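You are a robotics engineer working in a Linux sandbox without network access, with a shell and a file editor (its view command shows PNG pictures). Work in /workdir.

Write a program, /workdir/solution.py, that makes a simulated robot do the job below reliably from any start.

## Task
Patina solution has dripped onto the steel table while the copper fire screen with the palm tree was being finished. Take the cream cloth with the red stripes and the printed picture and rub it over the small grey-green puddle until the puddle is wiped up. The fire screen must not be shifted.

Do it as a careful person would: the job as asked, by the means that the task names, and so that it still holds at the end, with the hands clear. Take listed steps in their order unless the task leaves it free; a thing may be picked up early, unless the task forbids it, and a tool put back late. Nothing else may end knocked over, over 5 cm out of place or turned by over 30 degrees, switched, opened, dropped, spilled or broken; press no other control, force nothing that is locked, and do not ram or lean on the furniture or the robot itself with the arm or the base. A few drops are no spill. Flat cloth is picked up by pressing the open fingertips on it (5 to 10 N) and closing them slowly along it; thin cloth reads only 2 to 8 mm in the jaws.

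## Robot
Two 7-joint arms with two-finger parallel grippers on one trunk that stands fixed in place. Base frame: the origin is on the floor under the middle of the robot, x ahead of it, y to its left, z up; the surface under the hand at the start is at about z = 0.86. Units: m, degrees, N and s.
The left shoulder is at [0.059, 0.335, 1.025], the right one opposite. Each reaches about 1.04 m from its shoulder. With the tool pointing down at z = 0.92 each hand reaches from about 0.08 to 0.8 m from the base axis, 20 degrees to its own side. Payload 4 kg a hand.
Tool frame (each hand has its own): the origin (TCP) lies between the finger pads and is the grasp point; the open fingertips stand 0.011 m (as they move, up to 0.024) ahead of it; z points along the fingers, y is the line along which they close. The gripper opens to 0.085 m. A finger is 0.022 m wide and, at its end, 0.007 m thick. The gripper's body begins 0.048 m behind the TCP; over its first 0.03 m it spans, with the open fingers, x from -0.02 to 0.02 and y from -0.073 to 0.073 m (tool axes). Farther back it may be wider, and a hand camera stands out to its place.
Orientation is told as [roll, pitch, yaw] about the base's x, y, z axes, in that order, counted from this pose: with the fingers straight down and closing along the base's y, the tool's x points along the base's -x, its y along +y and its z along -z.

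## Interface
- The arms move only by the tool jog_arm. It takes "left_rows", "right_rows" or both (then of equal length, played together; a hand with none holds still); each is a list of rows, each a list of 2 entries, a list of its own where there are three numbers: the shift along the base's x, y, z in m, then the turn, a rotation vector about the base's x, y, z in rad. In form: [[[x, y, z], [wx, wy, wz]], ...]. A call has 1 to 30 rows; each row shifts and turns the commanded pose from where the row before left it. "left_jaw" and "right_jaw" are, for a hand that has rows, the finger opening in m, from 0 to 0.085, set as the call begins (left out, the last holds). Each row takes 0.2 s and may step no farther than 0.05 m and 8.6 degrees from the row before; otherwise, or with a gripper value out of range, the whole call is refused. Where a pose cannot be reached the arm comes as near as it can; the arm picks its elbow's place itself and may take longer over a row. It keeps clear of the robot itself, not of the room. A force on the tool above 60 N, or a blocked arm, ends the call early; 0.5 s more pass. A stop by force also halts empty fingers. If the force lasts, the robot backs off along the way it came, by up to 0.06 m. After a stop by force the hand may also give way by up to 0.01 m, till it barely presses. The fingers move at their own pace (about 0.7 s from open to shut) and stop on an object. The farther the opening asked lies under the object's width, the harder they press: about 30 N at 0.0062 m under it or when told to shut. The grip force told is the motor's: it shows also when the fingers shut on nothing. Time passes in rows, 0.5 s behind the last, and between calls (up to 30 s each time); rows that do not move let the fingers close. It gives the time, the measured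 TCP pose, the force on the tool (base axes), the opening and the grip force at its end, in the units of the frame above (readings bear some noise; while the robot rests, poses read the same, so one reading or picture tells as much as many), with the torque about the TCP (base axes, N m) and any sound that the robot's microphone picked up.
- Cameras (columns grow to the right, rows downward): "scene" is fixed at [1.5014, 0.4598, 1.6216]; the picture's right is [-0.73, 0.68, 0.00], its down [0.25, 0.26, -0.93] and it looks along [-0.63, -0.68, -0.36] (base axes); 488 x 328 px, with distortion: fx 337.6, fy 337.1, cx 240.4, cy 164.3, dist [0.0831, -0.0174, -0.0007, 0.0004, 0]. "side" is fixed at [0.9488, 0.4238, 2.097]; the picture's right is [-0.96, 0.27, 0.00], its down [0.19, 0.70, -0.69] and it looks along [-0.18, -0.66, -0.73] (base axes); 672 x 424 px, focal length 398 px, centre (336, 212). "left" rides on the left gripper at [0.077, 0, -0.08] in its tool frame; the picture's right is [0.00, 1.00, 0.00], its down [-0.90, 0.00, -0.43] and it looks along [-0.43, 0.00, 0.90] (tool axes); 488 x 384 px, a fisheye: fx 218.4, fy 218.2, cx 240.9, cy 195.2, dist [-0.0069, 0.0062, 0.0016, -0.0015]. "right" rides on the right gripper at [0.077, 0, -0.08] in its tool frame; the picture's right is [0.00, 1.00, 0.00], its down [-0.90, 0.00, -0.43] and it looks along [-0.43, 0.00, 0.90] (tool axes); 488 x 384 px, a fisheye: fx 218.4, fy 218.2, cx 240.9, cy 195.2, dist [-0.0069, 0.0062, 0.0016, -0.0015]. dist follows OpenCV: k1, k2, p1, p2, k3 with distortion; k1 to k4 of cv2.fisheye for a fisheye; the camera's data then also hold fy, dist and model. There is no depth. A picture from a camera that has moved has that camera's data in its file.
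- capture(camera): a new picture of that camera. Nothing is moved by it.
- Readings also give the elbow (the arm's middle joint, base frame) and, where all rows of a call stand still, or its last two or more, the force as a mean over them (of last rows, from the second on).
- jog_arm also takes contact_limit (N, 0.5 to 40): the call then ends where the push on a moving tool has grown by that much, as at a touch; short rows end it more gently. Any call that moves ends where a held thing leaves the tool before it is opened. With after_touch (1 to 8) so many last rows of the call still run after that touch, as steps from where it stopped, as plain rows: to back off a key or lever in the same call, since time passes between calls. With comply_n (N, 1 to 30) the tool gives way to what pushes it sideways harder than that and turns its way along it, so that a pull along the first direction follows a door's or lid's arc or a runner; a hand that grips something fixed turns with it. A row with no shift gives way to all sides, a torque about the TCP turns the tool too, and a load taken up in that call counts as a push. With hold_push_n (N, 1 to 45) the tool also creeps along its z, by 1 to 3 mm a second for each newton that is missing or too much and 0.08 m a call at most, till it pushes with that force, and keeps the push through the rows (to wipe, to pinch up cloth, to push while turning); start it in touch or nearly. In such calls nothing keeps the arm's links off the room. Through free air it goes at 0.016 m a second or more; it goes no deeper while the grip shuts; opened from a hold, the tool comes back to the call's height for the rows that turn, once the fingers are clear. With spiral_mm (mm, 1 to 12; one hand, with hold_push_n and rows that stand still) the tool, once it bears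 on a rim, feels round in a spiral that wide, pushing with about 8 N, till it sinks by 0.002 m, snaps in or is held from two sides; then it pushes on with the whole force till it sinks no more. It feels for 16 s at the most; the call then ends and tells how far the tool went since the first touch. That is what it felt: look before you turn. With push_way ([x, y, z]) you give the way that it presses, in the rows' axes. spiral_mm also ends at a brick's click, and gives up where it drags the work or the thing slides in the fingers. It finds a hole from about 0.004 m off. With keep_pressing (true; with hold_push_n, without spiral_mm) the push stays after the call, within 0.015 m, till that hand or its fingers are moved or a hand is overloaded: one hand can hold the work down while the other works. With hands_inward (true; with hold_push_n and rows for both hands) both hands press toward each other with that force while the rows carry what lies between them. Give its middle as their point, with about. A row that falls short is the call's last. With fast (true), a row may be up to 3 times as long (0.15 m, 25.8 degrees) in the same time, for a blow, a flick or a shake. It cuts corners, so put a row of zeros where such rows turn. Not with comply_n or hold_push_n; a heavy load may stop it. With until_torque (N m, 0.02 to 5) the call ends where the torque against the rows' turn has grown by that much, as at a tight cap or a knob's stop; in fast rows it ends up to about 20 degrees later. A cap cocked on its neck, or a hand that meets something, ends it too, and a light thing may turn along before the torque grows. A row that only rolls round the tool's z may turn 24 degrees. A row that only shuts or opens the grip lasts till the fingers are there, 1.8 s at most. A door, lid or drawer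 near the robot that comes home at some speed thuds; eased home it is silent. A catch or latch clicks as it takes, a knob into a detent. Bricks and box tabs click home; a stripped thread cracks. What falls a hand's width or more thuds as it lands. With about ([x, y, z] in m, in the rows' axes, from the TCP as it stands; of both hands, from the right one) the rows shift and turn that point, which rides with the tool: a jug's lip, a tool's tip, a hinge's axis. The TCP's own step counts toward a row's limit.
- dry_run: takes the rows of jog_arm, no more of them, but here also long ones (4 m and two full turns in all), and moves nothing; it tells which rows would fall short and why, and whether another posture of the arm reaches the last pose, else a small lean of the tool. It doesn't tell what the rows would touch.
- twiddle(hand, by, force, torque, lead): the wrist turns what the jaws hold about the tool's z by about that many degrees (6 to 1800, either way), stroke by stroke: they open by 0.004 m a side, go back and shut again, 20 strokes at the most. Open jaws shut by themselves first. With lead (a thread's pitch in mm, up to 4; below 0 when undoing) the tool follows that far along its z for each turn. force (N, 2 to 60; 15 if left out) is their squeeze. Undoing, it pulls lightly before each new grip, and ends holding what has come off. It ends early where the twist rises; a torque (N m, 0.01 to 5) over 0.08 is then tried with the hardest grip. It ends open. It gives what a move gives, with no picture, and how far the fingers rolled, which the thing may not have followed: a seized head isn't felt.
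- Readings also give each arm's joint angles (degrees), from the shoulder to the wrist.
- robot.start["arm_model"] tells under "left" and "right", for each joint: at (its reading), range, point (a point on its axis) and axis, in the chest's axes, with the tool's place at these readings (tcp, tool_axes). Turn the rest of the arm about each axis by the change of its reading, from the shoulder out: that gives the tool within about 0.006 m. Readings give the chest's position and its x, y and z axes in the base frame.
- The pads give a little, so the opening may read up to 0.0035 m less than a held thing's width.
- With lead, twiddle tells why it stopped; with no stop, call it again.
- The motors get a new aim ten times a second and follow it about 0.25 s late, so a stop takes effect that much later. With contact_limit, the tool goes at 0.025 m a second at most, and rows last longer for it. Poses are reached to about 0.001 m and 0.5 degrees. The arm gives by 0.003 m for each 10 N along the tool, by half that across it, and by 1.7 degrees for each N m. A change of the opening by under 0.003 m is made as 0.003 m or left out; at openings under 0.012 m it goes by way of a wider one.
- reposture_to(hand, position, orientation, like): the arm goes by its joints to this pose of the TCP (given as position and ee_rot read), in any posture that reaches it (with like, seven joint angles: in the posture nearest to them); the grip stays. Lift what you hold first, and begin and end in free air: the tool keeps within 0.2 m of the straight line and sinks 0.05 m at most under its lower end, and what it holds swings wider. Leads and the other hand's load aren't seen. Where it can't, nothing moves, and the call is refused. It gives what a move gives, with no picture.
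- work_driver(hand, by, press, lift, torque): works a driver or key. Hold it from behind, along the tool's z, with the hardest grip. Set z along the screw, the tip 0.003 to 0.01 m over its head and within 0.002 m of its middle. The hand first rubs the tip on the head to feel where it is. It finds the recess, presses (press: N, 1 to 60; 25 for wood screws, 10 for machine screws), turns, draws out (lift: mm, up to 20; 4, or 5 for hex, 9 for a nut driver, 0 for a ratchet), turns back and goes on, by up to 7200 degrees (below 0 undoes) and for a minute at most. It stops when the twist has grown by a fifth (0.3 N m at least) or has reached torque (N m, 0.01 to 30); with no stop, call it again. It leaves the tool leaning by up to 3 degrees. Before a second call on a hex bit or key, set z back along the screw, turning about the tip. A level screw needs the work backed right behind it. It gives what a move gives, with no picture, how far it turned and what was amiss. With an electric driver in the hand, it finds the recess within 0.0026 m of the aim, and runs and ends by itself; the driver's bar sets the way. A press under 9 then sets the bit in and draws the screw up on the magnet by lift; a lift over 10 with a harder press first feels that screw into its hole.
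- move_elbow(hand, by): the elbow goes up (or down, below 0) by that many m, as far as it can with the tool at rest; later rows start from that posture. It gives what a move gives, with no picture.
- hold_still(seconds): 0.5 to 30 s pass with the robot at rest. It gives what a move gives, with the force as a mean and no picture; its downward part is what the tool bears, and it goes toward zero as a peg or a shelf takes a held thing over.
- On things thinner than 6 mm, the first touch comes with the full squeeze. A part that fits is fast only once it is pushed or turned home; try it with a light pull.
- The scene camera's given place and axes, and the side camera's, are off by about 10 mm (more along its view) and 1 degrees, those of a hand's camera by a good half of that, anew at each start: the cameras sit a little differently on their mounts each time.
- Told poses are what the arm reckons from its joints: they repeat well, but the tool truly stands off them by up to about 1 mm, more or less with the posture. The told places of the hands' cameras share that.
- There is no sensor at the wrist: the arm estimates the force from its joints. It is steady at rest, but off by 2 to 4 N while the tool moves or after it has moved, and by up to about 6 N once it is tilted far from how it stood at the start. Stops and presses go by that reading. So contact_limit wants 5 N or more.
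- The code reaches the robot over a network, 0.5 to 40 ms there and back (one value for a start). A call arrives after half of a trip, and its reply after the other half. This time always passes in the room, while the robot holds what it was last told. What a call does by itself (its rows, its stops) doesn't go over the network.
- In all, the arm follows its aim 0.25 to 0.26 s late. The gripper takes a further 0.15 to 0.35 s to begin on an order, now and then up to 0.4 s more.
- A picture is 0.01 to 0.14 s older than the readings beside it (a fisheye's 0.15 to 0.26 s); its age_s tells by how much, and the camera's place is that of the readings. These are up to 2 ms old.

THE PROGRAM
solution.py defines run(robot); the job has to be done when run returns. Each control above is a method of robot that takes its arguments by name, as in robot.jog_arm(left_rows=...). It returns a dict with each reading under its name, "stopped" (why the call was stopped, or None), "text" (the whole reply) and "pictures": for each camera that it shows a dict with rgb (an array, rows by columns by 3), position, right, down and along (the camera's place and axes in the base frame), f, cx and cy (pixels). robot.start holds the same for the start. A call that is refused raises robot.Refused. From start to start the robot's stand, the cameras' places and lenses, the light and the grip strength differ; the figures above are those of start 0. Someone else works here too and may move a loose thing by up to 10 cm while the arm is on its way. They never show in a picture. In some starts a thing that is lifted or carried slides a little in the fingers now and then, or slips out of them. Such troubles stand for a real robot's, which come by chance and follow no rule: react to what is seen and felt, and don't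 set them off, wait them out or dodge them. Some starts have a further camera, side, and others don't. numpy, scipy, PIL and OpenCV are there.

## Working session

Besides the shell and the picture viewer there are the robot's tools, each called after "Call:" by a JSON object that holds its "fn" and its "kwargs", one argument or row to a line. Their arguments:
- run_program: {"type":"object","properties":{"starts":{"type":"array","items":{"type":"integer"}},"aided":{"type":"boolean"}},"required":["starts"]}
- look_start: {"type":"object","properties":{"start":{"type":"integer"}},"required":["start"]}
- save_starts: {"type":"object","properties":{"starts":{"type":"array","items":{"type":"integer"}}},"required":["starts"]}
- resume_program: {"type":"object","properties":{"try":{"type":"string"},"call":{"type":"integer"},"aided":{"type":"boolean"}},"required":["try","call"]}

Start 0 reads:
time: 0.0
left_position: [0.4318, 0.1581, 1.0855]
left_ee_rot: [-0.2, 0.1, -0.1]
left_wrist_force: [0.0, 0.0, 0.0]
left_ft_torque: [0.0, 0.0, 0.0]
left_width: 0.0853
left_finger_force: 0.2
left_joint angles: [-9.6, 19.4, -48.6, 82.5, 14.3, 84.5, 141.4]
left_elbow: [0.1919, 0.36, 1.423]
right_position: [0.4961, -0.2203, 1.0409]
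right_ee_rot: [0.0, 0.1, 0.2]
right_wrist_force: [0.0, 0.0, 0.0]
right_ft_torque: [0.0, 0.0, 0.0]
right_width: 0.0853
right_finger_force: 0.0
right_joint angles: [-16.0, 26.7, -47.2, 81.7, 19.5, 80.1, 148.6]
right_elbow: [0.236, -0.3882, 1.403]
chest position: [-0.0001, -0.0002, 1.0249]
chest axes: [[1.0, -0.0002, 0.0], [0.0002, 1.0, 0.0], [0.0, 0.0, 1.0]]
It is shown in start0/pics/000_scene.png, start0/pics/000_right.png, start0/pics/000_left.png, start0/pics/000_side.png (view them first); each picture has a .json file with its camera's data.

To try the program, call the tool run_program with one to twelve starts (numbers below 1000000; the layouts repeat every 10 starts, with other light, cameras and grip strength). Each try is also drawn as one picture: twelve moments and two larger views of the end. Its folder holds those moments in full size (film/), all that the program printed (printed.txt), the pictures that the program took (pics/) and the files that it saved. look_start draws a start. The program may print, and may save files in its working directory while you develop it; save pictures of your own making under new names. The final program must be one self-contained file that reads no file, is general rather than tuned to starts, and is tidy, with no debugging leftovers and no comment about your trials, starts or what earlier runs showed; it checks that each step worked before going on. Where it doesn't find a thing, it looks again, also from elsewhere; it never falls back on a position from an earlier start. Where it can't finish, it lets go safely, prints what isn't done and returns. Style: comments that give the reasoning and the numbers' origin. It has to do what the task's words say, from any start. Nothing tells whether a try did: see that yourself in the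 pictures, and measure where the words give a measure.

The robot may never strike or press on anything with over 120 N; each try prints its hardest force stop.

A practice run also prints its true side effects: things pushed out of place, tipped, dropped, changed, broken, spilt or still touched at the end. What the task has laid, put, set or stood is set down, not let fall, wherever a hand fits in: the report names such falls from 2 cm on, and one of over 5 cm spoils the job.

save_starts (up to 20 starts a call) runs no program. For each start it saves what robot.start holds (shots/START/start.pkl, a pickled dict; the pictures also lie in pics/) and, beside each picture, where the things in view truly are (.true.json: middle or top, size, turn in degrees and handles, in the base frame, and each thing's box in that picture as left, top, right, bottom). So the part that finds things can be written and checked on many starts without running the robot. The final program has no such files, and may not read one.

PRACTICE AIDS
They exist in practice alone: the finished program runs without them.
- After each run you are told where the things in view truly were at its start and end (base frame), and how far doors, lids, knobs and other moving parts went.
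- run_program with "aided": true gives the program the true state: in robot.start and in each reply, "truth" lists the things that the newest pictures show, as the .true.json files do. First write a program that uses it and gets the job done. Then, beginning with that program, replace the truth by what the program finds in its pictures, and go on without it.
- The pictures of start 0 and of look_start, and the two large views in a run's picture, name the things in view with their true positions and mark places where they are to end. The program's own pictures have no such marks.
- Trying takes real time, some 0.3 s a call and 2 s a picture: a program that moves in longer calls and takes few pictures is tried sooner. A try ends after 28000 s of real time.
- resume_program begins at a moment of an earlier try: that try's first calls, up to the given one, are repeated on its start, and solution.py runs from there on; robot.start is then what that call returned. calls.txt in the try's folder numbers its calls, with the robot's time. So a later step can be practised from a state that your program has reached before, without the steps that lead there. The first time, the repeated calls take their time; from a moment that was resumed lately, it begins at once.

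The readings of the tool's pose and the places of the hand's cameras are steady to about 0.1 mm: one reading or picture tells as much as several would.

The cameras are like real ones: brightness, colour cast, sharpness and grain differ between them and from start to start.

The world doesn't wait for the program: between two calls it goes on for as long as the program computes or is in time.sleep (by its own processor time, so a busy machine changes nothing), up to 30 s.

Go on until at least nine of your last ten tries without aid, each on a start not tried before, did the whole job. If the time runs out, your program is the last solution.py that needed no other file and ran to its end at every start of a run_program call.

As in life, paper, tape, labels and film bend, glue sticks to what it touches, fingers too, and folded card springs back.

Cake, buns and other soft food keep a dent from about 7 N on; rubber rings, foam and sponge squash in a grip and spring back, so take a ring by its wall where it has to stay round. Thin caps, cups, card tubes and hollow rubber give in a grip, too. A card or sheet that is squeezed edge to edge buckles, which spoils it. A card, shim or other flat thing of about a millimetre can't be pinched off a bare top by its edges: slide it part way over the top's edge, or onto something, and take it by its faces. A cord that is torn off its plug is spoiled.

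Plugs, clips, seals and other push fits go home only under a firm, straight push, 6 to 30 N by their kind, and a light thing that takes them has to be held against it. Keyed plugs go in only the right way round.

```bash
cd /workdir; ls -laR . | head -60; cat start0/pics/*.json
```

```text
.:
total 16
drwxr-xr-x  4 agent agent 4096 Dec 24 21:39 .
drwxr-xr-x 22 root  root  4096 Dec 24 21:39 ..
drwxr-xr-x  2 agent agent 4096 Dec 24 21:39 pics
drwxr-xr-x  3 agent agent 4096 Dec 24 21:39 start0

./pics:
total 8
drwxr-xr-x 2 agent agent 4096 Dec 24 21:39 .
drwxr-xr-x 4 agent agent 4096 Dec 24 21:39 ..

./start0:
total 12
drwxr-xr-x 3 agent agent 4096 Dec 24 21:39 .
drwxr-xr-x 4 agent agent 4096 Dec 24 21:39 ..
drwxr-xr-x 2 agent agent 4096 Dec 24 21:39 pics

./start0/pics:
total 1176
drwxr-xr-x 2 agent agent   4096 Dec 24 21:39 .
drwxr-xr-x 3 agent agent   4096 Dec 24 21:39 ..
-rw-r--r-- 1 agent agent    270 Jan  1  1970 000_left.json
-rw-r--r-- 1 agent agent 244326 Jan  1  1970 000_left.png
-rw-r--r-- 1 agent agent    269 Jan  1  1970 000_right.json
-rw-r--r-- 1 agent agent 238830 Jan  1  1970 000_right.png
-rw-r--r-- 1 agent agent    277 Jan  1  1970 000_scene.json
-rw-r--r-- 1 agent agent 255083 Jan  1  1970 000_scene.png
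-rw-r--r-- 1 agent agent    196 Jan  1  1970 000_side.json
-rw-r--r-- 1 agent agent 431937 Jan  1  1970 000_side.png
{"position": [0.3553, 0.159, 1.1656], "right": [0.0011, 1.0, -0.0034], "down": [0.9033, 0.0005, 0.429], "along": [0.429, -0.0036, -0.9033], "f": 218.4, "cx": 240.9, "cy": 195.2, "fy": 218.2, "dist": [-0.0069, 0.0062, 0.0016, -0.0015], "model": "fisheye", "age_s": 0.194}{"position": [0.4187, -0.2211, 1.1206], "right": [-0.0027, 1.0, 0.001], "down": [0.903, 0.0019, 0.4298], "along": [0.4297, 0.002, -0.903], "f": 218.4, "cx": 240.9, "cy": 195.2, "fy": 218.2, "dist": [-0.0069, 0.0062, 0.0016, -0.0015], "model": "fisheye", "age_s": 0.181}{"position": [1.5014, 0.4598, 1.6216], "right": [-0.7336, 0.6796, 0.0], "down": [0.2453, 0.2647, -0.9326], "along": [-0.6338, -0.6841, -0.3609], "f": 337.6, "cx": 240.4, "cy": 164.3, "fy": 337.1, "dist": [0.0831, -0.0174, -0.0007, 0.0004, 0], "model": "radial", "age_s": 0.093}{"position": [0.9488, 0.4238, 2.097], "right": [-0.9637, 0.267, 0.0], "down": [0.1938, 0.6996, -0.6878], "along": [-0.1836, -0.6628, -0.7259], "f": 397.5, "cx": 336.0, "cy": 212.0, "age_s": 0.118}
```

View /workdir/start0/pics/000_scene.png

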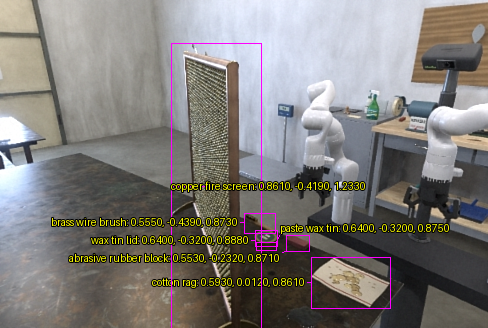

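View /workdir/start0/pics/000_side.png

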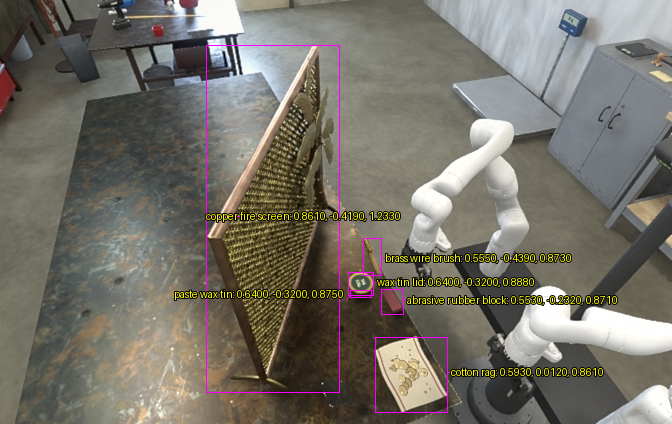

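View /workdir/start0/pics/000_left.png

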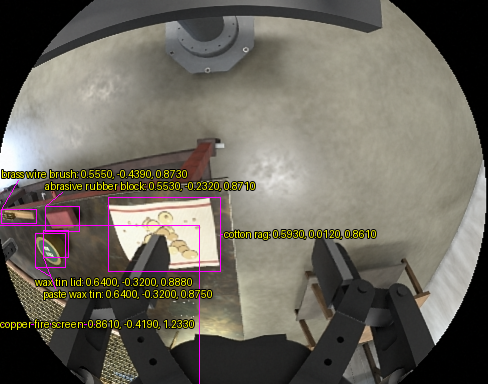

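View /workdir/start0/pics/000_right.png

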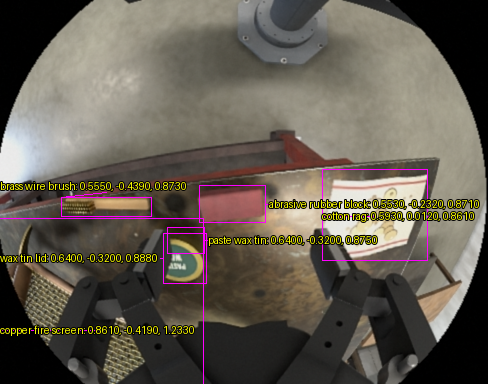

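Call:
{"fn": "save_starts", "kwargs": {
  "starts": [0,1,2,3,4,5,6,7,8,9,10,11,12,13,14,15,16,17,18,19]
}}

```text
shots/0: start.pkl, pics/000_scene.true.json, pics/000_right.true.json, pics/000_left.true.json, pics/000_side.true.json
shots/1: start.pkl, pics/000_scene.true.json, pics/000_right.true.json, pics/000_left.true.json, pics/000_side.true.json
shots/2: start.pkl, pics/000_scene.true.json, pics/000_right.true.json, pics/000_left.true.json, pics/000_side.true.json
shots/3: start.pkl, pics/000_scene.true.json, pics/000_right.true.json, pics/000_left.true.json, pics/000_side.true.json
shots/4: start.pkl, pics/000_scene.true.json, pics/000_right.true.json, pics/000_left.true.json, pics/000_side.true.json
shots/5: start.pkl, pics/000_scene.true.json, pics/000_right.true.json, pics/000_left.true.json, pics/000_side.true.json
shots/6: start.pkl, pics/000_scene.true.json, pics/000_right.true.json, pics/000_left.true.json, pics/000_side.true.json
shots/7: start.pkl, pics/000_scene.true.json, pics/000_right.true.json, pics/000_left.true.json, pics/000_side.true.json
shots/8: start.pkl, pics/000_scene.true.json, pics/000_right.true.json, pics/000_left.true.json, pics/000_side.true.json
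shots/9: start.pkl, pics/000_scene.true.json, pics/000_right.true.json, pics/000_left.true.json, pics/000_side.true.json
shots/10: start.pkl, pics/000_scene.true.json, pics/000_right.true.json, pics/000_left.true.json, pics/000_side.true.json
shots/11: start.pkl, pics/000_scene.true.json, pics/000_right.true.json, pics/000_left.true.json, pics/000_side.true.json
shots/12: start.pkl, pics/000_scene.true.json, pics/000_right.true.json, pics/000_left.true.json, pics/000_side.true.json
shots/13: start.pkl, pics/000_scene.true.json, pics/000_right.true.json, pics/000_left.true.json, pics/000_side.true.json
shots/14: start.pkl, pics/000_scene.true.json, pics/000_right.true.json, pics/000_left.true.json, pics/000_side.true.json
shots/15: start.pkl, pics/000_scene.true.json, pics/000_right.true.json, pics/000_left.true.json, pics/000_side.true.json
shots/16: start.pkl, pics/000_scene.true.json, pics/000_right.true.json, pics/000_left.true.json, pics/000_side.true.json
shots/17: start.pkl, pics/000_scene.true.json, pics/000_right.true.json, pics/000_left.true.json, pics/000_side.true.json
shots/18: start.pkl, pics/000_scene.true.json, pics/000_right.true.json, pics/000_left.true.json, pics/000_side.true.json
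shots/19: start.pkl, pics/000_scene.true.json, pics/000_right.true.json, pics/000_left.true.json, pics/000_side.true.json
```

```bash
cd /workdir; ls -R shots/0; for f in shots/0/pics/*.true.json; do echo $f; cat $f; echo; done; python3 -c "
import pickle
d=pickle.load(open('shots/0/start.pkl','rb'))
for k,v in d.items():
    if k=='pictures':
        for c,p in v.items(): print(c,{a:(b if a!='rgb' else b.shape) for a,b in p.items()})
    else: print(k,v)
"; nproc; python3 -V; python3 -c "import cv2,scipy,numpy;print(cv2.__version__,scipy.__version__,numpy.__version__)"; pip list 2>/dev/null
```

```text
shots/0:
pics
start.pkl

shots/0/pics:
000_left.json
000_left.png
000_left.true.json
000_right.json
000_right.png
000_right.true.json
000_scene.json
000_scene.png
000_scene.true.json
000_side.json
000_side.png
000_side.true.json
shots/0/pics/000_left.true.json
{"time_s": 0.0, "things": [{"name": "cotton rag", "centre": [0.593, 0.012, 0.861], "corners": [[0.671, -0.081, 0.861], [0.657, 0.116, 0.861], [0.508, 0.108, 0.861], [0.522, -0.089, 0.862]], "top_z": 0.862, "own_corners": [[0.508, 0.108, 0.861], [0.522, -0.089, 0.862], [0.671, -0.081, 0.861], [0.657, 0.116, 0.861]], "lies_open": 1.0, "box": [108, 197, 220, 271]}, {"name": "copper fire screen", "centre": [0.861, -0.419, 1.233], "size": [0.797, 0.198, 0.746], "yaw": -118.0, "tilt": 0, "foot_top_z": [0.86, 1.606], "handles": [[1.026, -0.07, 1.33], [0.682, -0.728, 1.16], [0.877, -0.355, 1.564]], "box": [-6, 225, 199, 429]}, {"name": "abrasive rubber block", "centre": [0.553, -0.232, 0.871], "size": [0.085, 0.04, 0.022], "yaw": -83.0, "tilt": 0, "foot_top_z": [0.86, 0.882], "box": [45, 206, 79, 231]}, {"name": "wax tin lid", "centre": [0.64, -0.32, 0.888], "size": [0.088, 0.088, 0.013], "yaw": -90.0, "tilt": 0, "foot_top_z":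 [0.881, 0.894], "box": [35, 233, 65, 267]}, {"name": "paste wax tin", "centre": [0.64, -0.32, 0.875], "size": [0.08, 0.08, 0.03], "yaw": -90.0, "tilt": 0, "foot_top_z": [0.86, 0.89], "box": [43, 230, 68, 257]}, {"name": "brass wire brush", "centre": [0.555, -0.439, 0.873], "size": [0.17, 0.018, 0.027], "yaw": -90.0, "tilt": 0, "foot_top_z": [0.86, 0.887], "box": [1, 209, 36, 223]}]}
shots/0/pics/000_right.true.json
{"time_s": 0.0, "things": [{"name": "cotton rag", "centre": [0.593, 0.012, 0.861], "corners": [[0.671, -0.081, 0.861], [0.657, 0.116, 0.861], [0.508, 0.108, 0.861], [0.522, -0.089, 0.862]], "top_z": 0.862, "own_corners": [[0.508, 0.108, 0.861], [0.522, -0.089, 0.862], [0.671, -0.081, 0.861], [0.657, 0.116, 0.861]], "lies_open": 1.0, "box": [322, 169, 427, 260]}, {"name": "copper fire screen", "centre": [0.861, -0.419, 1.233], "size": [0.797, 0.198, 0.746], "yaw": -118.0, "tilt": 0, "foot_top_z": [0.86, 1.606], "handles": [[1.026, -0.07, 1.33], [0.682, -0.728, 1.16], [0.877, -0.355, 1.564]], "box": [-6, 218, 203, 441]}, {"name": "abrasive rubber block", "centre": [0.553, -0.232, 0.871], "size": [0.085, 0.04, 0.022], "yaw": -83.0, "tilt": 0, "foot_top_z": [0.86, 0.882], "box": [199, 185, 265, 222]}, {"name": "wax tin lid", "centre": [0.64, -0.32, 0.888], "size": [0.088, 0.088, 0.013], "yaw": -90.0, "tilt": 0, "foot_top_z": [0.881, 0.894], "box": [163, 233, 206, 283]}, {"name": "paste wax tin", "centre": [0.64, -0.32, 0.875], "size": [0.08, 0.08, 0.03], "yaw": -90.0, "tilt": 0, "foot_top_z": [0.86, 0.89], "box": [167, 227, 204, 253]}, {"name": "brass wire brush", "centre": [0.555, -0.439, 0.873], "size": [0.17, 0.018, 0.027], "yaw": -90.0, "tilt": 0, "foot_top_z": [0.86, 0.887], "box": [61, 197, 151, 216]}]}
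shots/0/pics/000_scene.true.json
{"time_s": 0.0, "things": [{"name": "cotton rag", "centre": [0.593, 0.012, 0.861], "corners": [[0.671, -0.081, 0.861], [0.657, 0.116, 0.861], [0.508, 0.108, 0.861], [0.522, -0.089, 0.862]], "top_z": 0.862, "own_corners": [[0.508, 0.108, 0.861], [0.522, -0.089, 0.862], [0.671, -0.081, 0.861], [0.657, 0.116, 0.861]], "lies_open": 1.0, "box": [311, 257, 390, 308]}, {"name": "copper fire screen", "centre": [0.861, -0.419, 1.233], "size": [0.797, 0.198, 0.746], "yaw": -118.0, "tilt": 0, "foot_top_z": [0.86, 1.606], "handles": [[1.026, -0.07, 1.33], [0.682, -0.728, 1.16], [0.877, -0.355, 1.564]], "box": [171, 43, 261, 330]}, {"name": "abrasive rubber block", "centre": [0.553, -0.232, 0.871], "size": [0.085, 0.04, 0.022], "yaw": -83.0, "tilt": 0, "foot_top_z": [0.86, 0.882], "box": [286, 235, 309, 251]}, {"name": "wax tin lid", "centre": [0.64, -0.32, 0.888], "size": [0.088, 0.088, 0.013], "yaw": -90.0, "tilt": 0, "foot_top_z": [0.881, 0.894], "box": [255, 230, 277, 246]}, {"name": "paste wax tin", "centre": [0.64, -0.32, 0.875], "size": [0.08, 0.08, 0.03], "yaw": -90.0, "tilt": 0, "foot_top_z": [0.86, 0.89], "box": [256, 242, 276, 250]}, {"name": "brass wire brush", "centre": [0.555, -0.439, 0.873], "size": [0.17, 0.018, 0.027], "yaw": -90.0, "tilt": 0, "foot_top_z": [0.86, 0.887], "box": [244, 213, 275, 233]}]}
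shots/0/pics/000_side.true.json
{"time_s": 0.0, "things": [{"name": "cotton rag", "centre": [0.593, 0.012, 0.861], "corners": [[0.671, -0.081, 0.861], [0.657, 0.116, 0.861], [0.508, 0.108, 0.861], [0.522, -0.089, 0.862]], "top_z": 0.862, "own_corners": [[0.508, 0.108, 0.861], [0.522, -0.089, 0.862], [0.671, -0.081, 0.861], [0.657, 0.116, 0.861]], "lies_open": 1.0, "box": [375, 337, 447, 412]}, {"name": "copper fire screen", "centre": [0.861, -0.419, 1.233], "size": [0.797, 0.198, 0.746], "yaw": -118.0, "tilt": 0, "foot_top_z": [0.86, 1.606], "handles": [[1.026, -0.07, 1.33], [0.682, -0.728, 1.16], [0.877, -0.355, 1.564]], "box": [206, 45, 339, 392]}, {"name": "abrasive rubber block", "centre": [0.553, -0.232, 0.871], "size": [0.085, 0.04, 0.022], "yaw": -83.0, "tilt": 0, "foot_top_z": [0.86, 0.882], "box": [381, 289, 403, 314]}, {"name": "wax tin lid", "centre": [0.64, -0.32, 0.888], "size": [0.088, 0.088, 0.013], "yaw": -90.0, "tilt": 0, "foot_top_z": [0.881, 0.894], "box": [348, 272, 373, 295]}, {"name": "paste wax tin", "centre": [0.64, -0.32, 0.875], "size": [0.08, 0.08, 0.03], "yaw": -90.0, "tilt": 0, "foot_top_z": [0.86, 0.89], "box": [350, 290, 371, 297]}, {"name": "brass wire brush", "centre": [0.555, -0.439, 0.873], "size": [0.17, 0.018, 0.027], "yaw": -90.0, "tilt": 0, "foot_top_z": [0.86, 0.887], "box": [363, 238, 381, 275]}]}
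stopped None
text time: 0.0
left_position: [0.4318, 0.1581, 1.0855]
left_ee_rot: [-0.2, 0.1, -0.1]
left_wrist_force: [0.0, 0.0, 0.0]
left_ft_torque: [0.0, 0.0, 0.0]
left_width: 0.0853
left_finger_force: 0.2
left_joint angles: [-9.6, 19.4, -48.6, 82.5, 14.3, 84.5, 141.4]
left_elbow: [0.1919, 0.36, 1.423]
right_position: [0.4961, -0.2203, 1.0409]
right_ee_rot: [0.0, 0.1, 0.2]
right_wrist_force: [0.0, 0.0, 0.0]
right_ft_torque: [0.0, 0.0, 0.0]
right_width: 0.0853
right_finger_force: 0.0
right_joint angles: [-16.0, 26.7, -47.2, 81.7, 19.5, 80.1, 148.6]
right_elbow: [0.236, -0.3882, 1.403]
chest position: [-0.0001, -0.0002, 1.0249]
chest axes: [[1.0, -0.0002, 0.0], [0.0002, 1.0, 0.0], [0.0, 0.0, 1.0]]
time 0.0
left_position [0.4318, 0.1581, 1.0855]
left_ee_rot [-0.2, 0.1, -0.1]
left_wrist_force [0.0, 0.0, 0.0]
left_ft_torque [0.0, 0.0, 0.0]
left_width 0.0853
left_finger_force 0.2
left_joint angles [-9.6, 19.4, -48.6, 82.5, 14.3, 84.5, 141.4]
left_elbow [0.1919, 0.36, 1.423]
right_position [0.4961, -0.2203, 1.0409]
right_ee_rot [0.0, 0.1, 0.2]
right_wrist_force [0.0, 0.0, 0.0]
right_ft_torque [0.0, 0.0, 0.0]
right_width 0.0853
right_finger_force 0.0
right_joint angles [-16.0, 26.7, -47.2, 81.7, 19.5, 80.1, 148.6]
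right_elbow [0.236, -0.3882, 1.403]
chest position [-0.0001, -0.0002, 1.0249]
chest axes [[1.0, -0.0002, 0.0], [0.0002, 1.0, 0.0], [0.0, 0.0, 1.0]]
scene {'position': array([1.5014, 0.4598, 1.6216]), 'right': array([-0.7336,  0.6796,  0.    ]), 'down': array([ 0.2453,  0.2647, -0.9326]), 'along': array([-0.6338, -0.6841, -0.3609]), 'f': 337.6, 'cx': 240.4, 'cy': 164.3, 'fy': 337.1, 'dist': array([ 0.0831, -0.0174, -0.0007,  0.0004,  0.    ]), 'model': 'radial', 'age_s': 0.093, 'rgb': (328, 488, 3)}
right {'position': array([ 0.4187, -0.2211,  1.1206]), 'right': array([-0.0027,  1.    ,  0.001 ]), 'down': array([0.903 , 0.0019, 0.4298]), 'along': array([ 0.4297,  0.002 , -0.903 ]), 'f': 218.4, 'cx': 240.9, 'cy': 195.2, 'fy': 218.2, 'dist': array([-0.0069,  0.0062,  0.0016, -0.0015]), 'model': 'fisheye', 'age_s': 0.181, 'rgb': (384, 488, 3)}
left {'position': array([0.3553, 0.159 , 1.1656]), 'right': array([ 0.0011,  1.    , -0.0034]), 'down': array([9.033e-01, 5.000e-04, 4.290e-01]), 'along': array([ 0.429 , -0.0036, -0.9033]), 'f': 218.4, 'cx': 240.9, 'cy': 195.2, 'fy': 218.2, 'dist': array([-0.0069,  0.0062,  0.0016, -0.0015]), 'model': 'fisheye', 'age_s': 0.194, 'rgb': (384, 488, 3)}
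side {'position': array([0.9488, 0.4238, 2.097 ]), 'right': array([-0.9637,  0.267 ,  0.    ]), 'down': array([ 0.1938,  0.6996, -0.6878]), 'along': array([-0.1836, -0.6628, -0.7259]), 'f': 397.5, 'cx': 336.0, 'cy': 212.0, 'age_s': 0.118, 'rgb': (424, 672, 3)}
arm_model {'left': {'at': [-9.65, 19.38, -48.59, 82.55, 14.26, 84.48, 141.38], 'range': [[-175.0, 175.0], [-126.0, 126.0], [-175.0, 175.0], [2.0, 145.0], [-175.0, 175.0], [-117.0, 117.0], [-175.0, 175.0]], 'point': [[0.06, 0.33, -0.1284], [0.0591, 0.3353, 0.0], [0.1269, 0.3533, 0.1985], [0.192, 0.3601, 0.3985], [0.3502, 0.2255, 0.3802], [0.4324, 0.1594, 0.3701], [0.432, 0.1587, 0.2027]], 'axis': [[0.0, 0.0, -1.0], [-0.1676, 0.9859, 0.0], [0.3272, 0.0556, 0.9433], [0.5866, 0.7707, -0.2489], [0.777, -0.6222, -0.0953], [0.6247, 0.7808, -0.0039], [-0.0017, -0.0036, -1.0]], 'slides': [False, False, False, False, False, False, False], 'tcp': [0.4318, 0.1582, 0.0606], 'tool_axes': [[-1.0, 0.0008, 0.0017], [0.0008, 1.0, -0.0036], [-0.0017, -0.0036, -1.0]]}, 'right': {'at': [-15.98, 26.68, -47.24, 81.72, 19.49, 80.06, 148.64], 'range': [[-175.0, 175.0], [-126.0, 126.0], [-175.0, 175.0], [2.0, 145.0], [-175.0, 175.0], [-117.0, 117.0], [-175.0, 175.0]], 'point': [[0.06, -0.33, -0.1284], [0.0585, -0.3352, 0.0], [0.1476, -0.3673, 0.188], [0.2356, -0.388, 0.378], [0.4077, -0.2752, 0.3441], [0.4965, -0.2205, 0.3258], [0.4963, -0.2202, 0.1583]], 'axis': [[0.0, 0.0, 1.0], [0.2752, 0.9614, 0.0], [-0.4317, 0.1236, -0.8935], [-0.4438, 0.8333, 0.3297], [-0.8393, -0.5154, 0.173], [-0.5232, 0.8522, 0.0011], [0.0009, -0.0008, 1.0]], 'slides': [False, False, False, False, False, False, False], 'tcp': [0.4961, -0.2201, 0.0163], 'tool_axes': [[-1.0, -0.0033, 0.0009], [-0.0033, 1.0, 0.0008], [-0.0009, 0.0008, -1.0]]}}
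2
Python 3.13.15
4.12.0 1.16.1 2.3.5
```

```bash
cd /workdir; mkdir -p dev; cat > dev/sheet.py <<'E'
import pickle,sys,cv2,numpy as np,json
for s in range(20):
    d=pickle.load(open(f'shots/{s}/start.pkl','rb'))
    P=d['pictures']
    th={}
    for c in P:
        for t in json.load(open(f'shots/{s}/pics/000_{c}.true.json'))['things']: th[t['name']]=t
    print(s,list(P),d['left_position'],d['left_ee_rot'],d['right_position'],d['right_ee_rot'],'scene',P['scene']['position'],P['scene']['rgb'].shape, 'side',P['side']['position'] if 'side' in P else None)
    for n,t in th.items(): print('    ',n,t['centre'],t.get('yaw'),t.get('size'),t.get('corners',''))
E
python3 dev/sheet.py
```

```text
0 ['scene', 'right', 'left', 'side'] [0.4318, 0.1581, 1.0855] [-0.2, 0.1, -0.1] [0.4961, -0.2203, 1.0409] [0.0, 0.1, 0.2] scene [1.5014 0.4598 1.6216] (328, 488, 3) side [0.9488 0.4238 2.097 ]
     cotton rag [0.593, 0.012, 0.861] None None [[0.671, -0.081, 0.861], [0.657, 0.116, 0.861], [0.508, 0.108, 0.861], [0.522, -0.089, 0.862]]
     copper fire screen [0.861, -0.419, 1.233] -118.0 [0.797, 0.198, 0.746] 
     abrasive rubber block [0.553, -0.232, 0.871] -83.0 [0.085, 0.04, 0.022] 
     wax tin lid [0.64, -0.32, 0.888] -90.0 [0.088, 0.088, 0.013] 
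     paste wax tin [0.64, -0.32, 0.875] -90.0 [0.08, 0.08, 0.03] 
     brass wire brush [0.555, -0.439, 0.873] -90.0 [0.17, 0.018, 0.027] 
1 ['scene', 'right', 'left', 'side'] [0.4277, 0.1686, 1.0921] [0.0, 0.0, 0.0] [0.416, -0.1965, 1.0801] [0.1, -0.1, 0.0] scene [0.9428 0.7797 1.5143] (328, 488, 3) side [1.4277 0.3319 1.8565]
     cotton rag [0.543, 0.013, 0.861] None None [[0.621, -0.081, 0.861], [0.607, 0.116, 0.861], [0.458, 0.108, 0.861], [0.472, -0.089, 0.862]]
     copper fire screen [0.811, -0.419, 1.233] -118.0 [0.797, 0.198, 0.746] 
     abrasive rubber block [0.503, -0.232, 0.871] -83.0 [0.085, 0.04, 0.022] 
     wax tin lid [0.59, -0.32, 0.888] -90.0 [0.088, 0.088, 0.013] 
     paste wax tin [0.59, -0.32, 0.875] -90.0 [0.08, 0.08, 0.03] 
     brass wire brush [0.505, -0.439, 0.873] -90.0 [0.17, 0.018, 0.027] 
2 ['scene', 'right', 'left', 'side'] [0.4726, 0.2682, 1.051] [0.0, -0.1, -0.1] [0.4927, -0.2293, 1.0485] [0.0, 0.0, 0.0] scene [1.6159 0.255  1.6927] (328, 488, 3) side [1.0039 0.4581 2.1147]
     cotton rag [0.493, 0.012, 0.861] None None [[0.571, -0.081, 0.861], [0.557, 0.116, 0.861], [0.408, 0.108, 0.861], [0.422, -0.089, 0.862]]
     copper fire screen [0.761, -0.419, 1.233] -118.0 [0.797, 0.198, 0.746] 
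     abrasive rubber block [0.453, -0.232, 0.871] -83.0 [0.085, 0.04, 0.022] 
     wax tin lid [0.54, -0.32, 0.888] -90.0 [0.088, 0.088, 0.013] 
     paste wax tin [0.54, -0.32, 0.875] -90.0 [0.08, 0.08, 0.03] 
     brass wire brush [0.455, -0.439, 0.873] -90.0 [0.17, 0.018, 0.027] 
3 ['scene', 'right', 'left', 'side'] [0.445, 0.1166, 1.0569] [0.0, 0.0, 0.0] [0.4273, -0.1696, 1.107] [0.0, 0.0, 0.0] scene [1.1543 0.6546 1.5213] (328, 488, 3) side [1.6705 0.3484 2.1371]
     cotton rag [0.543, -0.038, 0.861] None None [[0.621, -0.131, 0.861], [0.607, 0.066, 0.861], [0.458, 0.058, 0.861], [0.472, -0.139, 0.862]]
     copper fire screen [0.811, -0.469, 1.233] -118.0 [0.797, 0.198, 0.746] 
     abrasive rubber block [0.503, -0.282, 0.871] -83.0 [0.085, 0.04, 0.022] 
     wax tin lid [0.59, -0.37, 0.888] -90.0 [0.088, 0.088, 0.013] 
     paste wax tin [0.59, -0.37, 0.875] -90.0 [0.08, 0.08, 0.03] 
     brass wire brush [0.505, -0.489, 0.873] -90.0 [0.17, 0.018, 0.027] 
4 ['scene', 'right', 'left', 'side'] [0.422, 0.1837, 1.1367] [0.0, -0.1, -0.1] [0.4239, -0.1777, 1.1161] [0.0, 0.0, 0.0] scene [ 0.0217 -1.2198  1.4478] (328, 488, 3) side [1.3776 0.4214 1.8836]
     cotton rag [0.593, 0.013, 0.861] None None [[0.671, -0.081, 0.861], [0.657, 0.116, 0.861], [0.508, 0.108, 0.861], [0.522, -0.089, 0.862]]
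     copper fire screen [0.861, -0.419, 1.233] -118.0 [0.797, 0.198, 0.746] 
     abrasive rubber block [0.553, -0.232, 0.871] -83.0 [0.085, 0.04, 0.022] 
     wax tin lid [0.64, -0.32, 0.888] -90.0 [0.088, 0.088, 0.013] 
     paste wax tin [0.64, -0.32, 0.875] -90.0 [0.08, 0.08, 0.03] 
     brass wire brush [0.555, -0.439, 0.873] -90.0 [0.17, 0.018, 0.027] 
5 ['scene', 'right', 'left', 'side'] [0.4908, 0.233, 1.0511] [0.0, 0.0, 0.0] [0.4339, -0.1515, 1.1288] [0.1, 0.1, -0.1] scene [2.0191 0.2303 1.8073] (328, 488, 3) side [ 1.4366 -0.0456  2.1272]
     cotton rag [0.543, 0.012, 0.861] None None [[0.621, -0.081, 0.861], [0.607, 0.116, 0.861], [0.458, 0.108, 0.861], [0.472, -0.089, 0.862]]
     copper fire screen [0.811, -0.419, 1.233] -118.0 [0.797, 0.198, 0.746] 
     abrasive rubber block [0.503, -0.232, 0.871] -83.0 [0.085, 0.04, 0.022] 
     wax tin lid [0.59, -0.32, 0.888] -90.0 [0.088, 0.088, 0.013] 
     paste wax tin [0.59, -0.32, 0.875] -90.0 [0.08, 0.08, 0.03] 
     brass wire brush [0.505, -0.439, 0.873] -90.0 [0.17, 0.018, 0.027] 
6 ['scene', 'right', 'left', 'side'] [0.4323, 0.1543, 1.0931] [0.0, 0.1, -0.1] [0.4876, -0.24, 1.0545] [0.1, 0.0, 0.0] scene [1.2604 0.5828 1.5941] (328, 488, 3) side [0.7507 0.4374 2.0997]
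     cotton rag [0.493, 0.012, 0.861] None None [[0.571, -0.081, 0.861], [0.557, 0.116, 0.861], [0.408, 0.108, 0.861], [0.422, -0.089, 0.862]]
     copper fire screen [0.761, -0.419, 1.233] -118.0 [0.797, 0.198, 0.746] 
     abrasive rubber block [0.453, -0.232, 0.871] -83.0 [0.085, 0.04, 0.022] 
     wax tin lid [0.54, -0.32, 0.888] -90.0 [0.088, 0.088, 0.013] 
     paste wax tin [0.54, -0.32, 0.875] -90.0 [0.08, 0.08, 0.03] 
     brass wire brush [0.455, -0.439, 0.873] -90.0 [0.17, 0.018, 0.027] 
7 ['scene', 'right', 'left', 'side'] [0.4353, 0.1482, 1.0591] [0.0, 0.0, 0.0] [0.3964, -0.2339, 1.1191] [0.1, -0.1, -0.1] scene [1.6396 0.7583 1.6577] (328, 488, 3) side [1.3541 0.2852 1.9617]
     cotton rag [0.543, -0.038, 0.861] None None [[0.621, -0.131, 0.861], [0.607, 0.066, 0.861], [0.458, 0.058, 0.861], [0.472, -0.139, 0.862]]
     copper fire screen [0.811, -0.469, 1.233] -118.0 [0.797, 0.198, 0.746] 
     abrasive rubber block [0.503, -0.282, 0.871] -83.0 [0.085, 0.04, 0.022] 
     wax tin lid [0.59, -0.37, 0.888] -90.0 [0.088, 0.088, 0.013] 
     paste wax tin [0.59, -0.37, 0.875] -90.0 [0.08, 0.08, 0.03] 
     brass wire brush [0.505, -0.489, 0.873] -90.0 [0.17, 0.018, 0.027] 
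8 ['scene', 'right', 'left', 'side'] [0.4126, 0.2034, 1.1326] [-0.1, 0.1, 0.3] [0.5056, -0.1992, 1.0545] [-0.1, 0.0, 0.0] scene [1.9416 0.6105 1.4547] (328, 488, 3) side [1.4191 0.3211 1.965 ]
     cotton rag [0.593, 0.012, 0.861] None None [[0.671, -0.081, 0.861], [0.657, 0.116, 0.861], [0.508, 0.108, 0.861], [0.522, -0.089, 0.862]]
     copper fire screen [0.861, -0.419, 1.233] -118.0 [0.797, 0.198, 0.746] 
     abrasive rubber block [0.553, -0.232, 0.871] -83.0 [0.085, 0.04, 0.022] 
     wax tin lid [0.64, -0.32, 0.888] -90.0 [0.088, 0.088, 0.013] 
     paste wax tin [0.64, -0.32, 0.875] -90.0 [0.08, 0.08, 0.03] 
     brass wire brush [0.555, -0.439, 0.873] -90.0 [0.17, 0.018, 0.027] 
9 ['scene', 'right', 'left', 'side'] [0.4347, 0.1473, 1.102] [0.1, 0.1, 0.0] [0.4292, -0.1653, 1.0575] [-0.1, 0.0, 0.0] scene [1.2359 0.5936 1.6631] (328, 488, 3) side [1.6018 0.0226 1.8557]
     cotton rag [0.543, 0.012, 0.861] None None [[0.621, -0.081, 0.861], [0.607, 0.116, 0.861], [0.458, 0.108, 0.861], [0.472, -0.089, 0.862]]
     copper fire screen [0.811, -0.419, 1.233] -118.0 [0.797, 0.198, 0.746] 
     abrasive rubber block [0.503, -0.232, 0.871] -83.0 [0.085, 0.04, 0.022] 
     wax tin lid [0.59, -0.32, 0.888] -90.0 [0.088, 0.088, 0.013] 
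     paste wax tin [0.59, -0.32, 0.875] -90.0 [0.08, 0.08, 0.03] 
     brass wire brush [0.505, -0.439, 0.873] -90.0 [0.17, 0.018, 0.027] 
10 ['scene', 'right', 'left', 'side'] [0.5023, 0.2073, 1.0444] [0.0, 0.0, 0.0] [0.4406, -0.1325, 1.1395] [0.0, 0.0, 0.0] scene [1.405  0.5528 1.6968] (328, 488, 3) side [ 1.508  -0.0598  2.097 ]
     cotton rag [0.593, 0.012, 0.861] None None [[0.671, -0.081, 0.861], [0.657, 0.116, 0.861], [0.508, 0.108, 0.861], [0.522, -0.089, 0.862]]
     copper fire screen [0.861, -0.419, 1.233] -118.0 [0.797, 0.198, 0.746] 
     abrasive rubber block [0.553, -0.232, 0.871] -83.0 [0.085, 0.04, 0.022] 
     wax tin lid [0.64, -0.32, 0.888] -90.0 [0.088, 0.088, 0.013] 
     paste wax tin [0.64, -0.32, 0.875] -90.0 [0.08, 0.08, 0.03] 
     brass wire brush [0.555, -0.439, 0.873] -90.0 [0.17, 0.018, 0.027] 
11 ['scene', 'right', 'left', 'side'] [0.4284, 0.1669, 1.1116] [0.0, 0.0, 0.0] [0.4339, -0.152, 1.1124] [0.0, -0.2, 0.1] scene [1.3771 0.5549 1.5708] (328, 488, 3) side [0.9425 0.3982 2.1147]
     cotton rag [0.543, 0.012, 0.861] None None [[0.621, -0.081, 0.861], [0.607, 0.116, 0.861], [0.458, 0.108, 0.861], [0.472, -0.089, 0.862]]
     copper fire screen [0.811, -0.419, 1.233] -118.0 [0.797, 0.198, 0.746] 
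     abrasive rubber block [0.503, -0.232, 0.871] -83.0 [0.085, 0.04, 0.022] 
     wax tin lid [0.59, -0.32, 0.888] -90.0 [0.088, 0.088, 0.013] 
     paste wax tin [0.59, -0.32, 0.875] -90.0 [0.08, 0.08, 0.03] 
     brass wire brush [0.505, -0.439, 0.873] -90.0 [0.17, 0.018, 0.027] 
12 ['scene', 'right', 'left', 'side'] [0.4961, 0.2215, 1.0442] [0.0, -0.1, -0.2] [0.4406, -0.1315, 1.0872] [0.0, 0.0, 0.0] scene [1.5035 0.4827 1.4555] (328, 488, 3) side [1.1272 0.42   2.0426]
     cotton rag [0.493, 0.012, 0.861] None None [[0.571, -0.081, 0.861], [0.557, 0.116, 0.861], [0.408, 0.108, 0.861], [0.422, -0.089, 0.862]]
     copper fire screen [0.761, -0.419, 1.233] -118.0 [0.797, 0.198, 0.746] 
     abrasive rubber block [0.453, -0.232, 0.871] -83.0 [0.085, 0.04, 0.022] 
     wax tin lid [0.54, -0.32, 0.888] -90.0 [0.088, 0.088, 0.013] 
     paste wax tin [0.54, -0.32, 0.875] -90.0 [0.08, 0.08, 0.03] 
     brass wire brush [0.455, -0.439, 0.873] -90.0 [0.17, 0.018, 0.027] 
13 ['scene', 'right', 'left', 'side'] [0.4445, 0.1174, 1.1209] [0.0, 0.0, 0.0] [0.4124, -0.2033, 1.0897] [0.1, 0.0, 0.0] scene [1.5033 0.3822 1.5881] (328, 488, 3) side [0.8724 0.5692 1.8937]
     cotton rag [0.543, -0.037, 0.861] None None [[0.621, -0.131, 0.861], [0.607, 0.066, 0.861], [0.458, 0.058, 0.861], [0.472, -0.139, 0.862]]
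     copper fire screen [0.811, -0.469, 1.233] -118.0 [0.797, 0.198, 0.746] 
     abrasive rubber block [0.503, -0.282, 0.871] -83.0 [0.085, 0.04, 0.022] 
     wax tin lid [0.59, -0.37, 0.888] -90.0 [0.088, 0.088, 0.013] 
     paste wax tin [0.59, -0.37, 0.875] -90.0 [0.08, 0.08, 0.03] 
     brass wire brush [0.505, -0.489, 0.873] -90.0 [0.17, 0.018, 0.027] 
14 ['scene', 'right', 'left', 'side'] [0.4105, 0.2073, 1.0872] [0.1, 0.0, 0.0] [0.4334, -0.1541, 1.0621] [0.0, 0.0, -0.1] scene [1.7593 0.7802 1.5838] (328, 488, 3) side [0.9126 0.5648 2.0132]
     cotton rag [0.593, 0.012, 0.861] None None [[0.671, -0.081, 0.861], [0.657, 0.116, 0.861], [0.508, 0.108, 0.861], [0.522, -0.089, 0.862]]
     copper fire screen [0.861, -0.419, 1.233] -118.0 [0.797, 0.198, 0.746] 
     abrasive rubber block [0.553, -0.232, 0.871] -83.0 [0.085, 0.04, 0.022] 
     wax tin lid [0.64, -0.32, 0.888] -90.0 [0.088, 0.088, 0.013] 
     paste wax tin [0.64, -0.32, 0.875] -90.0 [0.08, 0.08, 0.03] 
     brass wire brush [0.555, -0.439, 0.873] -90.0 [0.17, 0.018, 0.027] 
15 ['scene', 'right', 'left', 'side'] [0.4096, 0.2092, 1.0916] [0.0, 0.0, 0.0] [0.4179, -0.1914, 1.0958] [0.0, 0.0, 0.0] scene [1.3635 0.638  1.4606] (328, 488, 3) side [0.9761 0.5492 1.999 ]
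     cotton rag [0.543, 0.012, 0.861] None None [[0.621, -0.081, 0.861], [0.607, 0.116, 0.861], [0.458, 0.108, 0.861], [0.472, -0.089, 0.862]]
     copper fire screen [0.811, -0.419, 1.233] -118.0 [0.797, 0.198, 0.746] 
     abrasive rubber block [0.503, -0.232, 0.871] -83.0 [0.085, 0.04, 0.022] 
     wax tin lid [0.59, -0.32, 0.888] -90.0 [0.088, 0.088, 0.013] 
     paste wax tin [0.59, -0.32, 0.875] -90.0 [0.08, 0.08, 0.03] 
     brass wire brush [0.505, -0.439, 0.873] -90.0 [0.17, 0.018, 0.027] 
16 ['scene', 'right', 'left', 'side'] [0.4068, 0.2142, 1.1155] [0.0, 0.0, 0.1] [0.4151, -0.1979, 1.1287] [0.1, -0.1, 0.0] scene [1.4204 0.5579 1.4539] (328, 488, 3) side [1.1102 0.4278 2.0375]
     cotton rag [0.493, 0.013, 0.861] None None [[0.571, -0.081, 0.861], [0.557, 0.116, 0.861], [0.408, 0.108, 0.861], [0.422, -0.089, 0.862]]
     copper fire screen [0.761, -0.419, 1.233] -118.0 [0.797, 0.198, 0.746] 
     abrasive rubber block [0.453, -0.232, 0.871] -83.0 [0.085, 0.04, 0.022] 
     wax tin lid [0.54, -0.32, 0.888] -90.0 [0.088, 0.088, 0.013] 
     paste wax tin [0.54, -0.32, 0.875] -90.0 [0.08, 0.08, 0.03] 
     brass wire brush [0.455, -0.439, 0.873] -90.0 [0.17, 0.018, 0.027] 
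17 ['scene', 'right', 'left', 'side'] [0.4384, 0.1383, 1.0848] [0.0, 0.0, -0.1] [0.4289, -0.1654, 1.055] [0.0, -0.1, 0.0] scene [0.6975 0.7892 1.4448] (328, 488, 3) side [ 0.0945 -1.1929  1.8147]
     cotton rag [0.543, -0.038, 0.861] None None [[0.621, -0.131, 0.861], [0.607, 0.066, 0.861], [0.458, 0.058, 0.861], [0.472, -0.139, 0.862]]
     copper fire screen [0.811, -0.469, 1.233] -118.0 [0.797, 0.198, 0.746] 
     abrasive rubber block [0.503, -0.282, 0.871] -83.0 [0.085, 0.04, 0.022] 
     wax tin lid [0.59, -0.37, 0.888] -90.0 [0.088, 0.088, 0.013] 
     paste wax tin [0.59, -0.37, 0.875] -90.0 [0.08, 0.08, 0.03] 
     brass wire brush [0.505, -0.489, 0.873] -90.0 [0.17, 0.018, 0.027] 
18 ['scene', 'right', 'left', 'side'] [0.4317, 0.1585, 1.0836] [0.0, 0.0, 0.0] [0.4341, -0.1512, 1.1351] [0.0, 0.0, 0.0] scene [1.7326 0.1843 1.556 ] (328, 488, 3) side [0.8672 0.6468 1.8549]
     cotton rag [0.593, 0.012, 0.861] None None [[0.671, -0.081, 0.861], [0.657, 0.116, 0.861], [0.508, 0.108, 0.861], [0.522, -0.089, 0.862]]
     copper fire screen [0.861, -0.419, 1.233] -118.0 [0.797, 0.198, 0.746] 
     abrasive rubber block [0.553, -0.232, 0.871] -83.0 [0.085, 0.04, 0.022] 
     wax tin lid [0.64, -0.32, 0.888] -90.0 [0.088, 0.088, 0.013] 
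     paste wax tin [0.64, -0.32, 0.875] -90.0 [0.08, 0.08, 0.03] 
     brass wire brush [0.555, -0.439, 0.873] -90.0 [0.17, 0.018, 0.027] 
19 ['scene', 'right', 'left', 'side'] [0.4863, 0.2427, 1.0721] [0.0, 0.0, -0.1] [0.4259, -0.1718, 1.1481] [0.0, 0.1, 0.0] scene [1.7993 1.0993 2.0212] (328, 488, 3) side [1.4444 0.2816 1.9622]
     cotton rag [0.543, 0.012, 0.861] None None [[0.621, -0.081, 0.861], [0.607, 0.116, 0.861], [0.458, 0.108, 0.861], [0.472, -0.089, 0.862]]
     copper fire screen [0.811, -0.419, 1.233] -118.0 [0.797, 0.198, 0.746] 
     abrasive rubber block [0.503, -0.232, 0.871] -83.0 [0.085, 0.04, 0.022] 
     wax tin lid [0.59, -0.32, 0.888] -90.0 [0.088, 0.088, 0.013] 
     paste wax tin [0.59, -0.32, 0.875] -90.0 [0.08, 0.08, 0.03] 
     brass wire brush [0.505, -0.439, 0.873] -90.0 [0.17, 0.018, 0.027] 
```

```bash
cd /workdir; cat > dev/cam.py <<'E'
import numpy as np, cv2, pickle, json
def project(pic, P):
    P=np.asarray(P,float)
    d=P-np.asarray(pic['position'])
    x=d@np.asarray(pic['right']); y=d@np.asarray(pic['down']); z=d@np.asarray(pic['along'])
    fx=pic['f']; fy=pic.get('fy',fx); k=pic.get('dist')
    if pic.get('model')=='fisheye':
        r=np.hypot(x,y); th=np.arctan2(r,z)
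        td=th*(1+k[0]*th**2+k[1]*th**4+k[2]*th**6+k[3]*th**8)
        s=td/np.maximum(r,1e-9); u=x*s; v=y*s; ok=th<1.12
    else:
        ok=z>0.02; zz=np.where(ok,z,1); u=x/zz; v=y/zz
        if k is not None:
            r2=u*u+v*v; ok=ok&(r2<1.5); rad=1+k[0]*r2+k[1]*r2**2+k[4]*r2**3
            u,v=u*rad+2*k[2]*u*v+k[3]*(r2+2*u*u), v*rad+k[2]*(r2+2*v*v)+2*k[3]*u*v
    return fx*u+pic['cx'], fy*v+pic['cy'], ok
def ortho(pic,x0,x1,y0,y1,res=0.001,z=0.86):
    # rows: x falling; cols: y falling (view from behind the robot, above)
    xs=np.arange(x1,x0,-res); ys=np.arange(y1,y0,-res)
    X,Y=np.meshgrid(xs,ys,indexing='ij')
    u,v,ok=project(pic,np.stack([X,Y,np.full_like(X,z)],-1))
    u=np.where(ok,u,-10)
    return cv2.remap(pic['rgb'],u.astype('f4'),v.astype('f4'),cv2.INTER_CUBIC)
def load(s): return pickle.load(open(f'/workdir/shots/{s}/start.pkl','rb'))
def truth(s):
    th={}
    import glob
    for f in glob.glob(f'/workdir/shots/{s}/pics/*.true.json'):
        for t in json.load(open(f))['things']: th[t['name']]=t
    return th
def save(n,im): cv2.imwrite(n,cv2.cvtColor(np.ascontiguousarray(im),cv2.COLOR_RGB2BGR))
def loadpic(png):
    p=json.load(open(png[:-4]+'.json')); p['rgb']=cv2.cvtColor(cv2.imread(png),cv2.COLOR_BGR2RGB); return p
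E
cat > dev/o1.py <<'E'
import sys; sys.path.insert(0,'dev')
from cam import *
for s in [0,2,6]:
    d=load(s); c=truth(s)['cotton rag']['centre']
    ims=[ortho(d['pictures'][k],c[0]-.2,c[0]+.45,c[1]-.65,c[1]+.25,0.00125) for k in ['scene','side','left','right']]
    save(f'pics/o{s}.png',np.vstack([np.hstack(ims[:2]),np.hstack(ims[2:])]))
    save(f'pics/r{s}.png',cv2.resize(d['pictures']['right']['rgb'],None,fx=2.5,fy=2.5,interpolation=cv2.INTER_CUBIC))
E
python3 dev/o1.py
```

```text
(no output)
```

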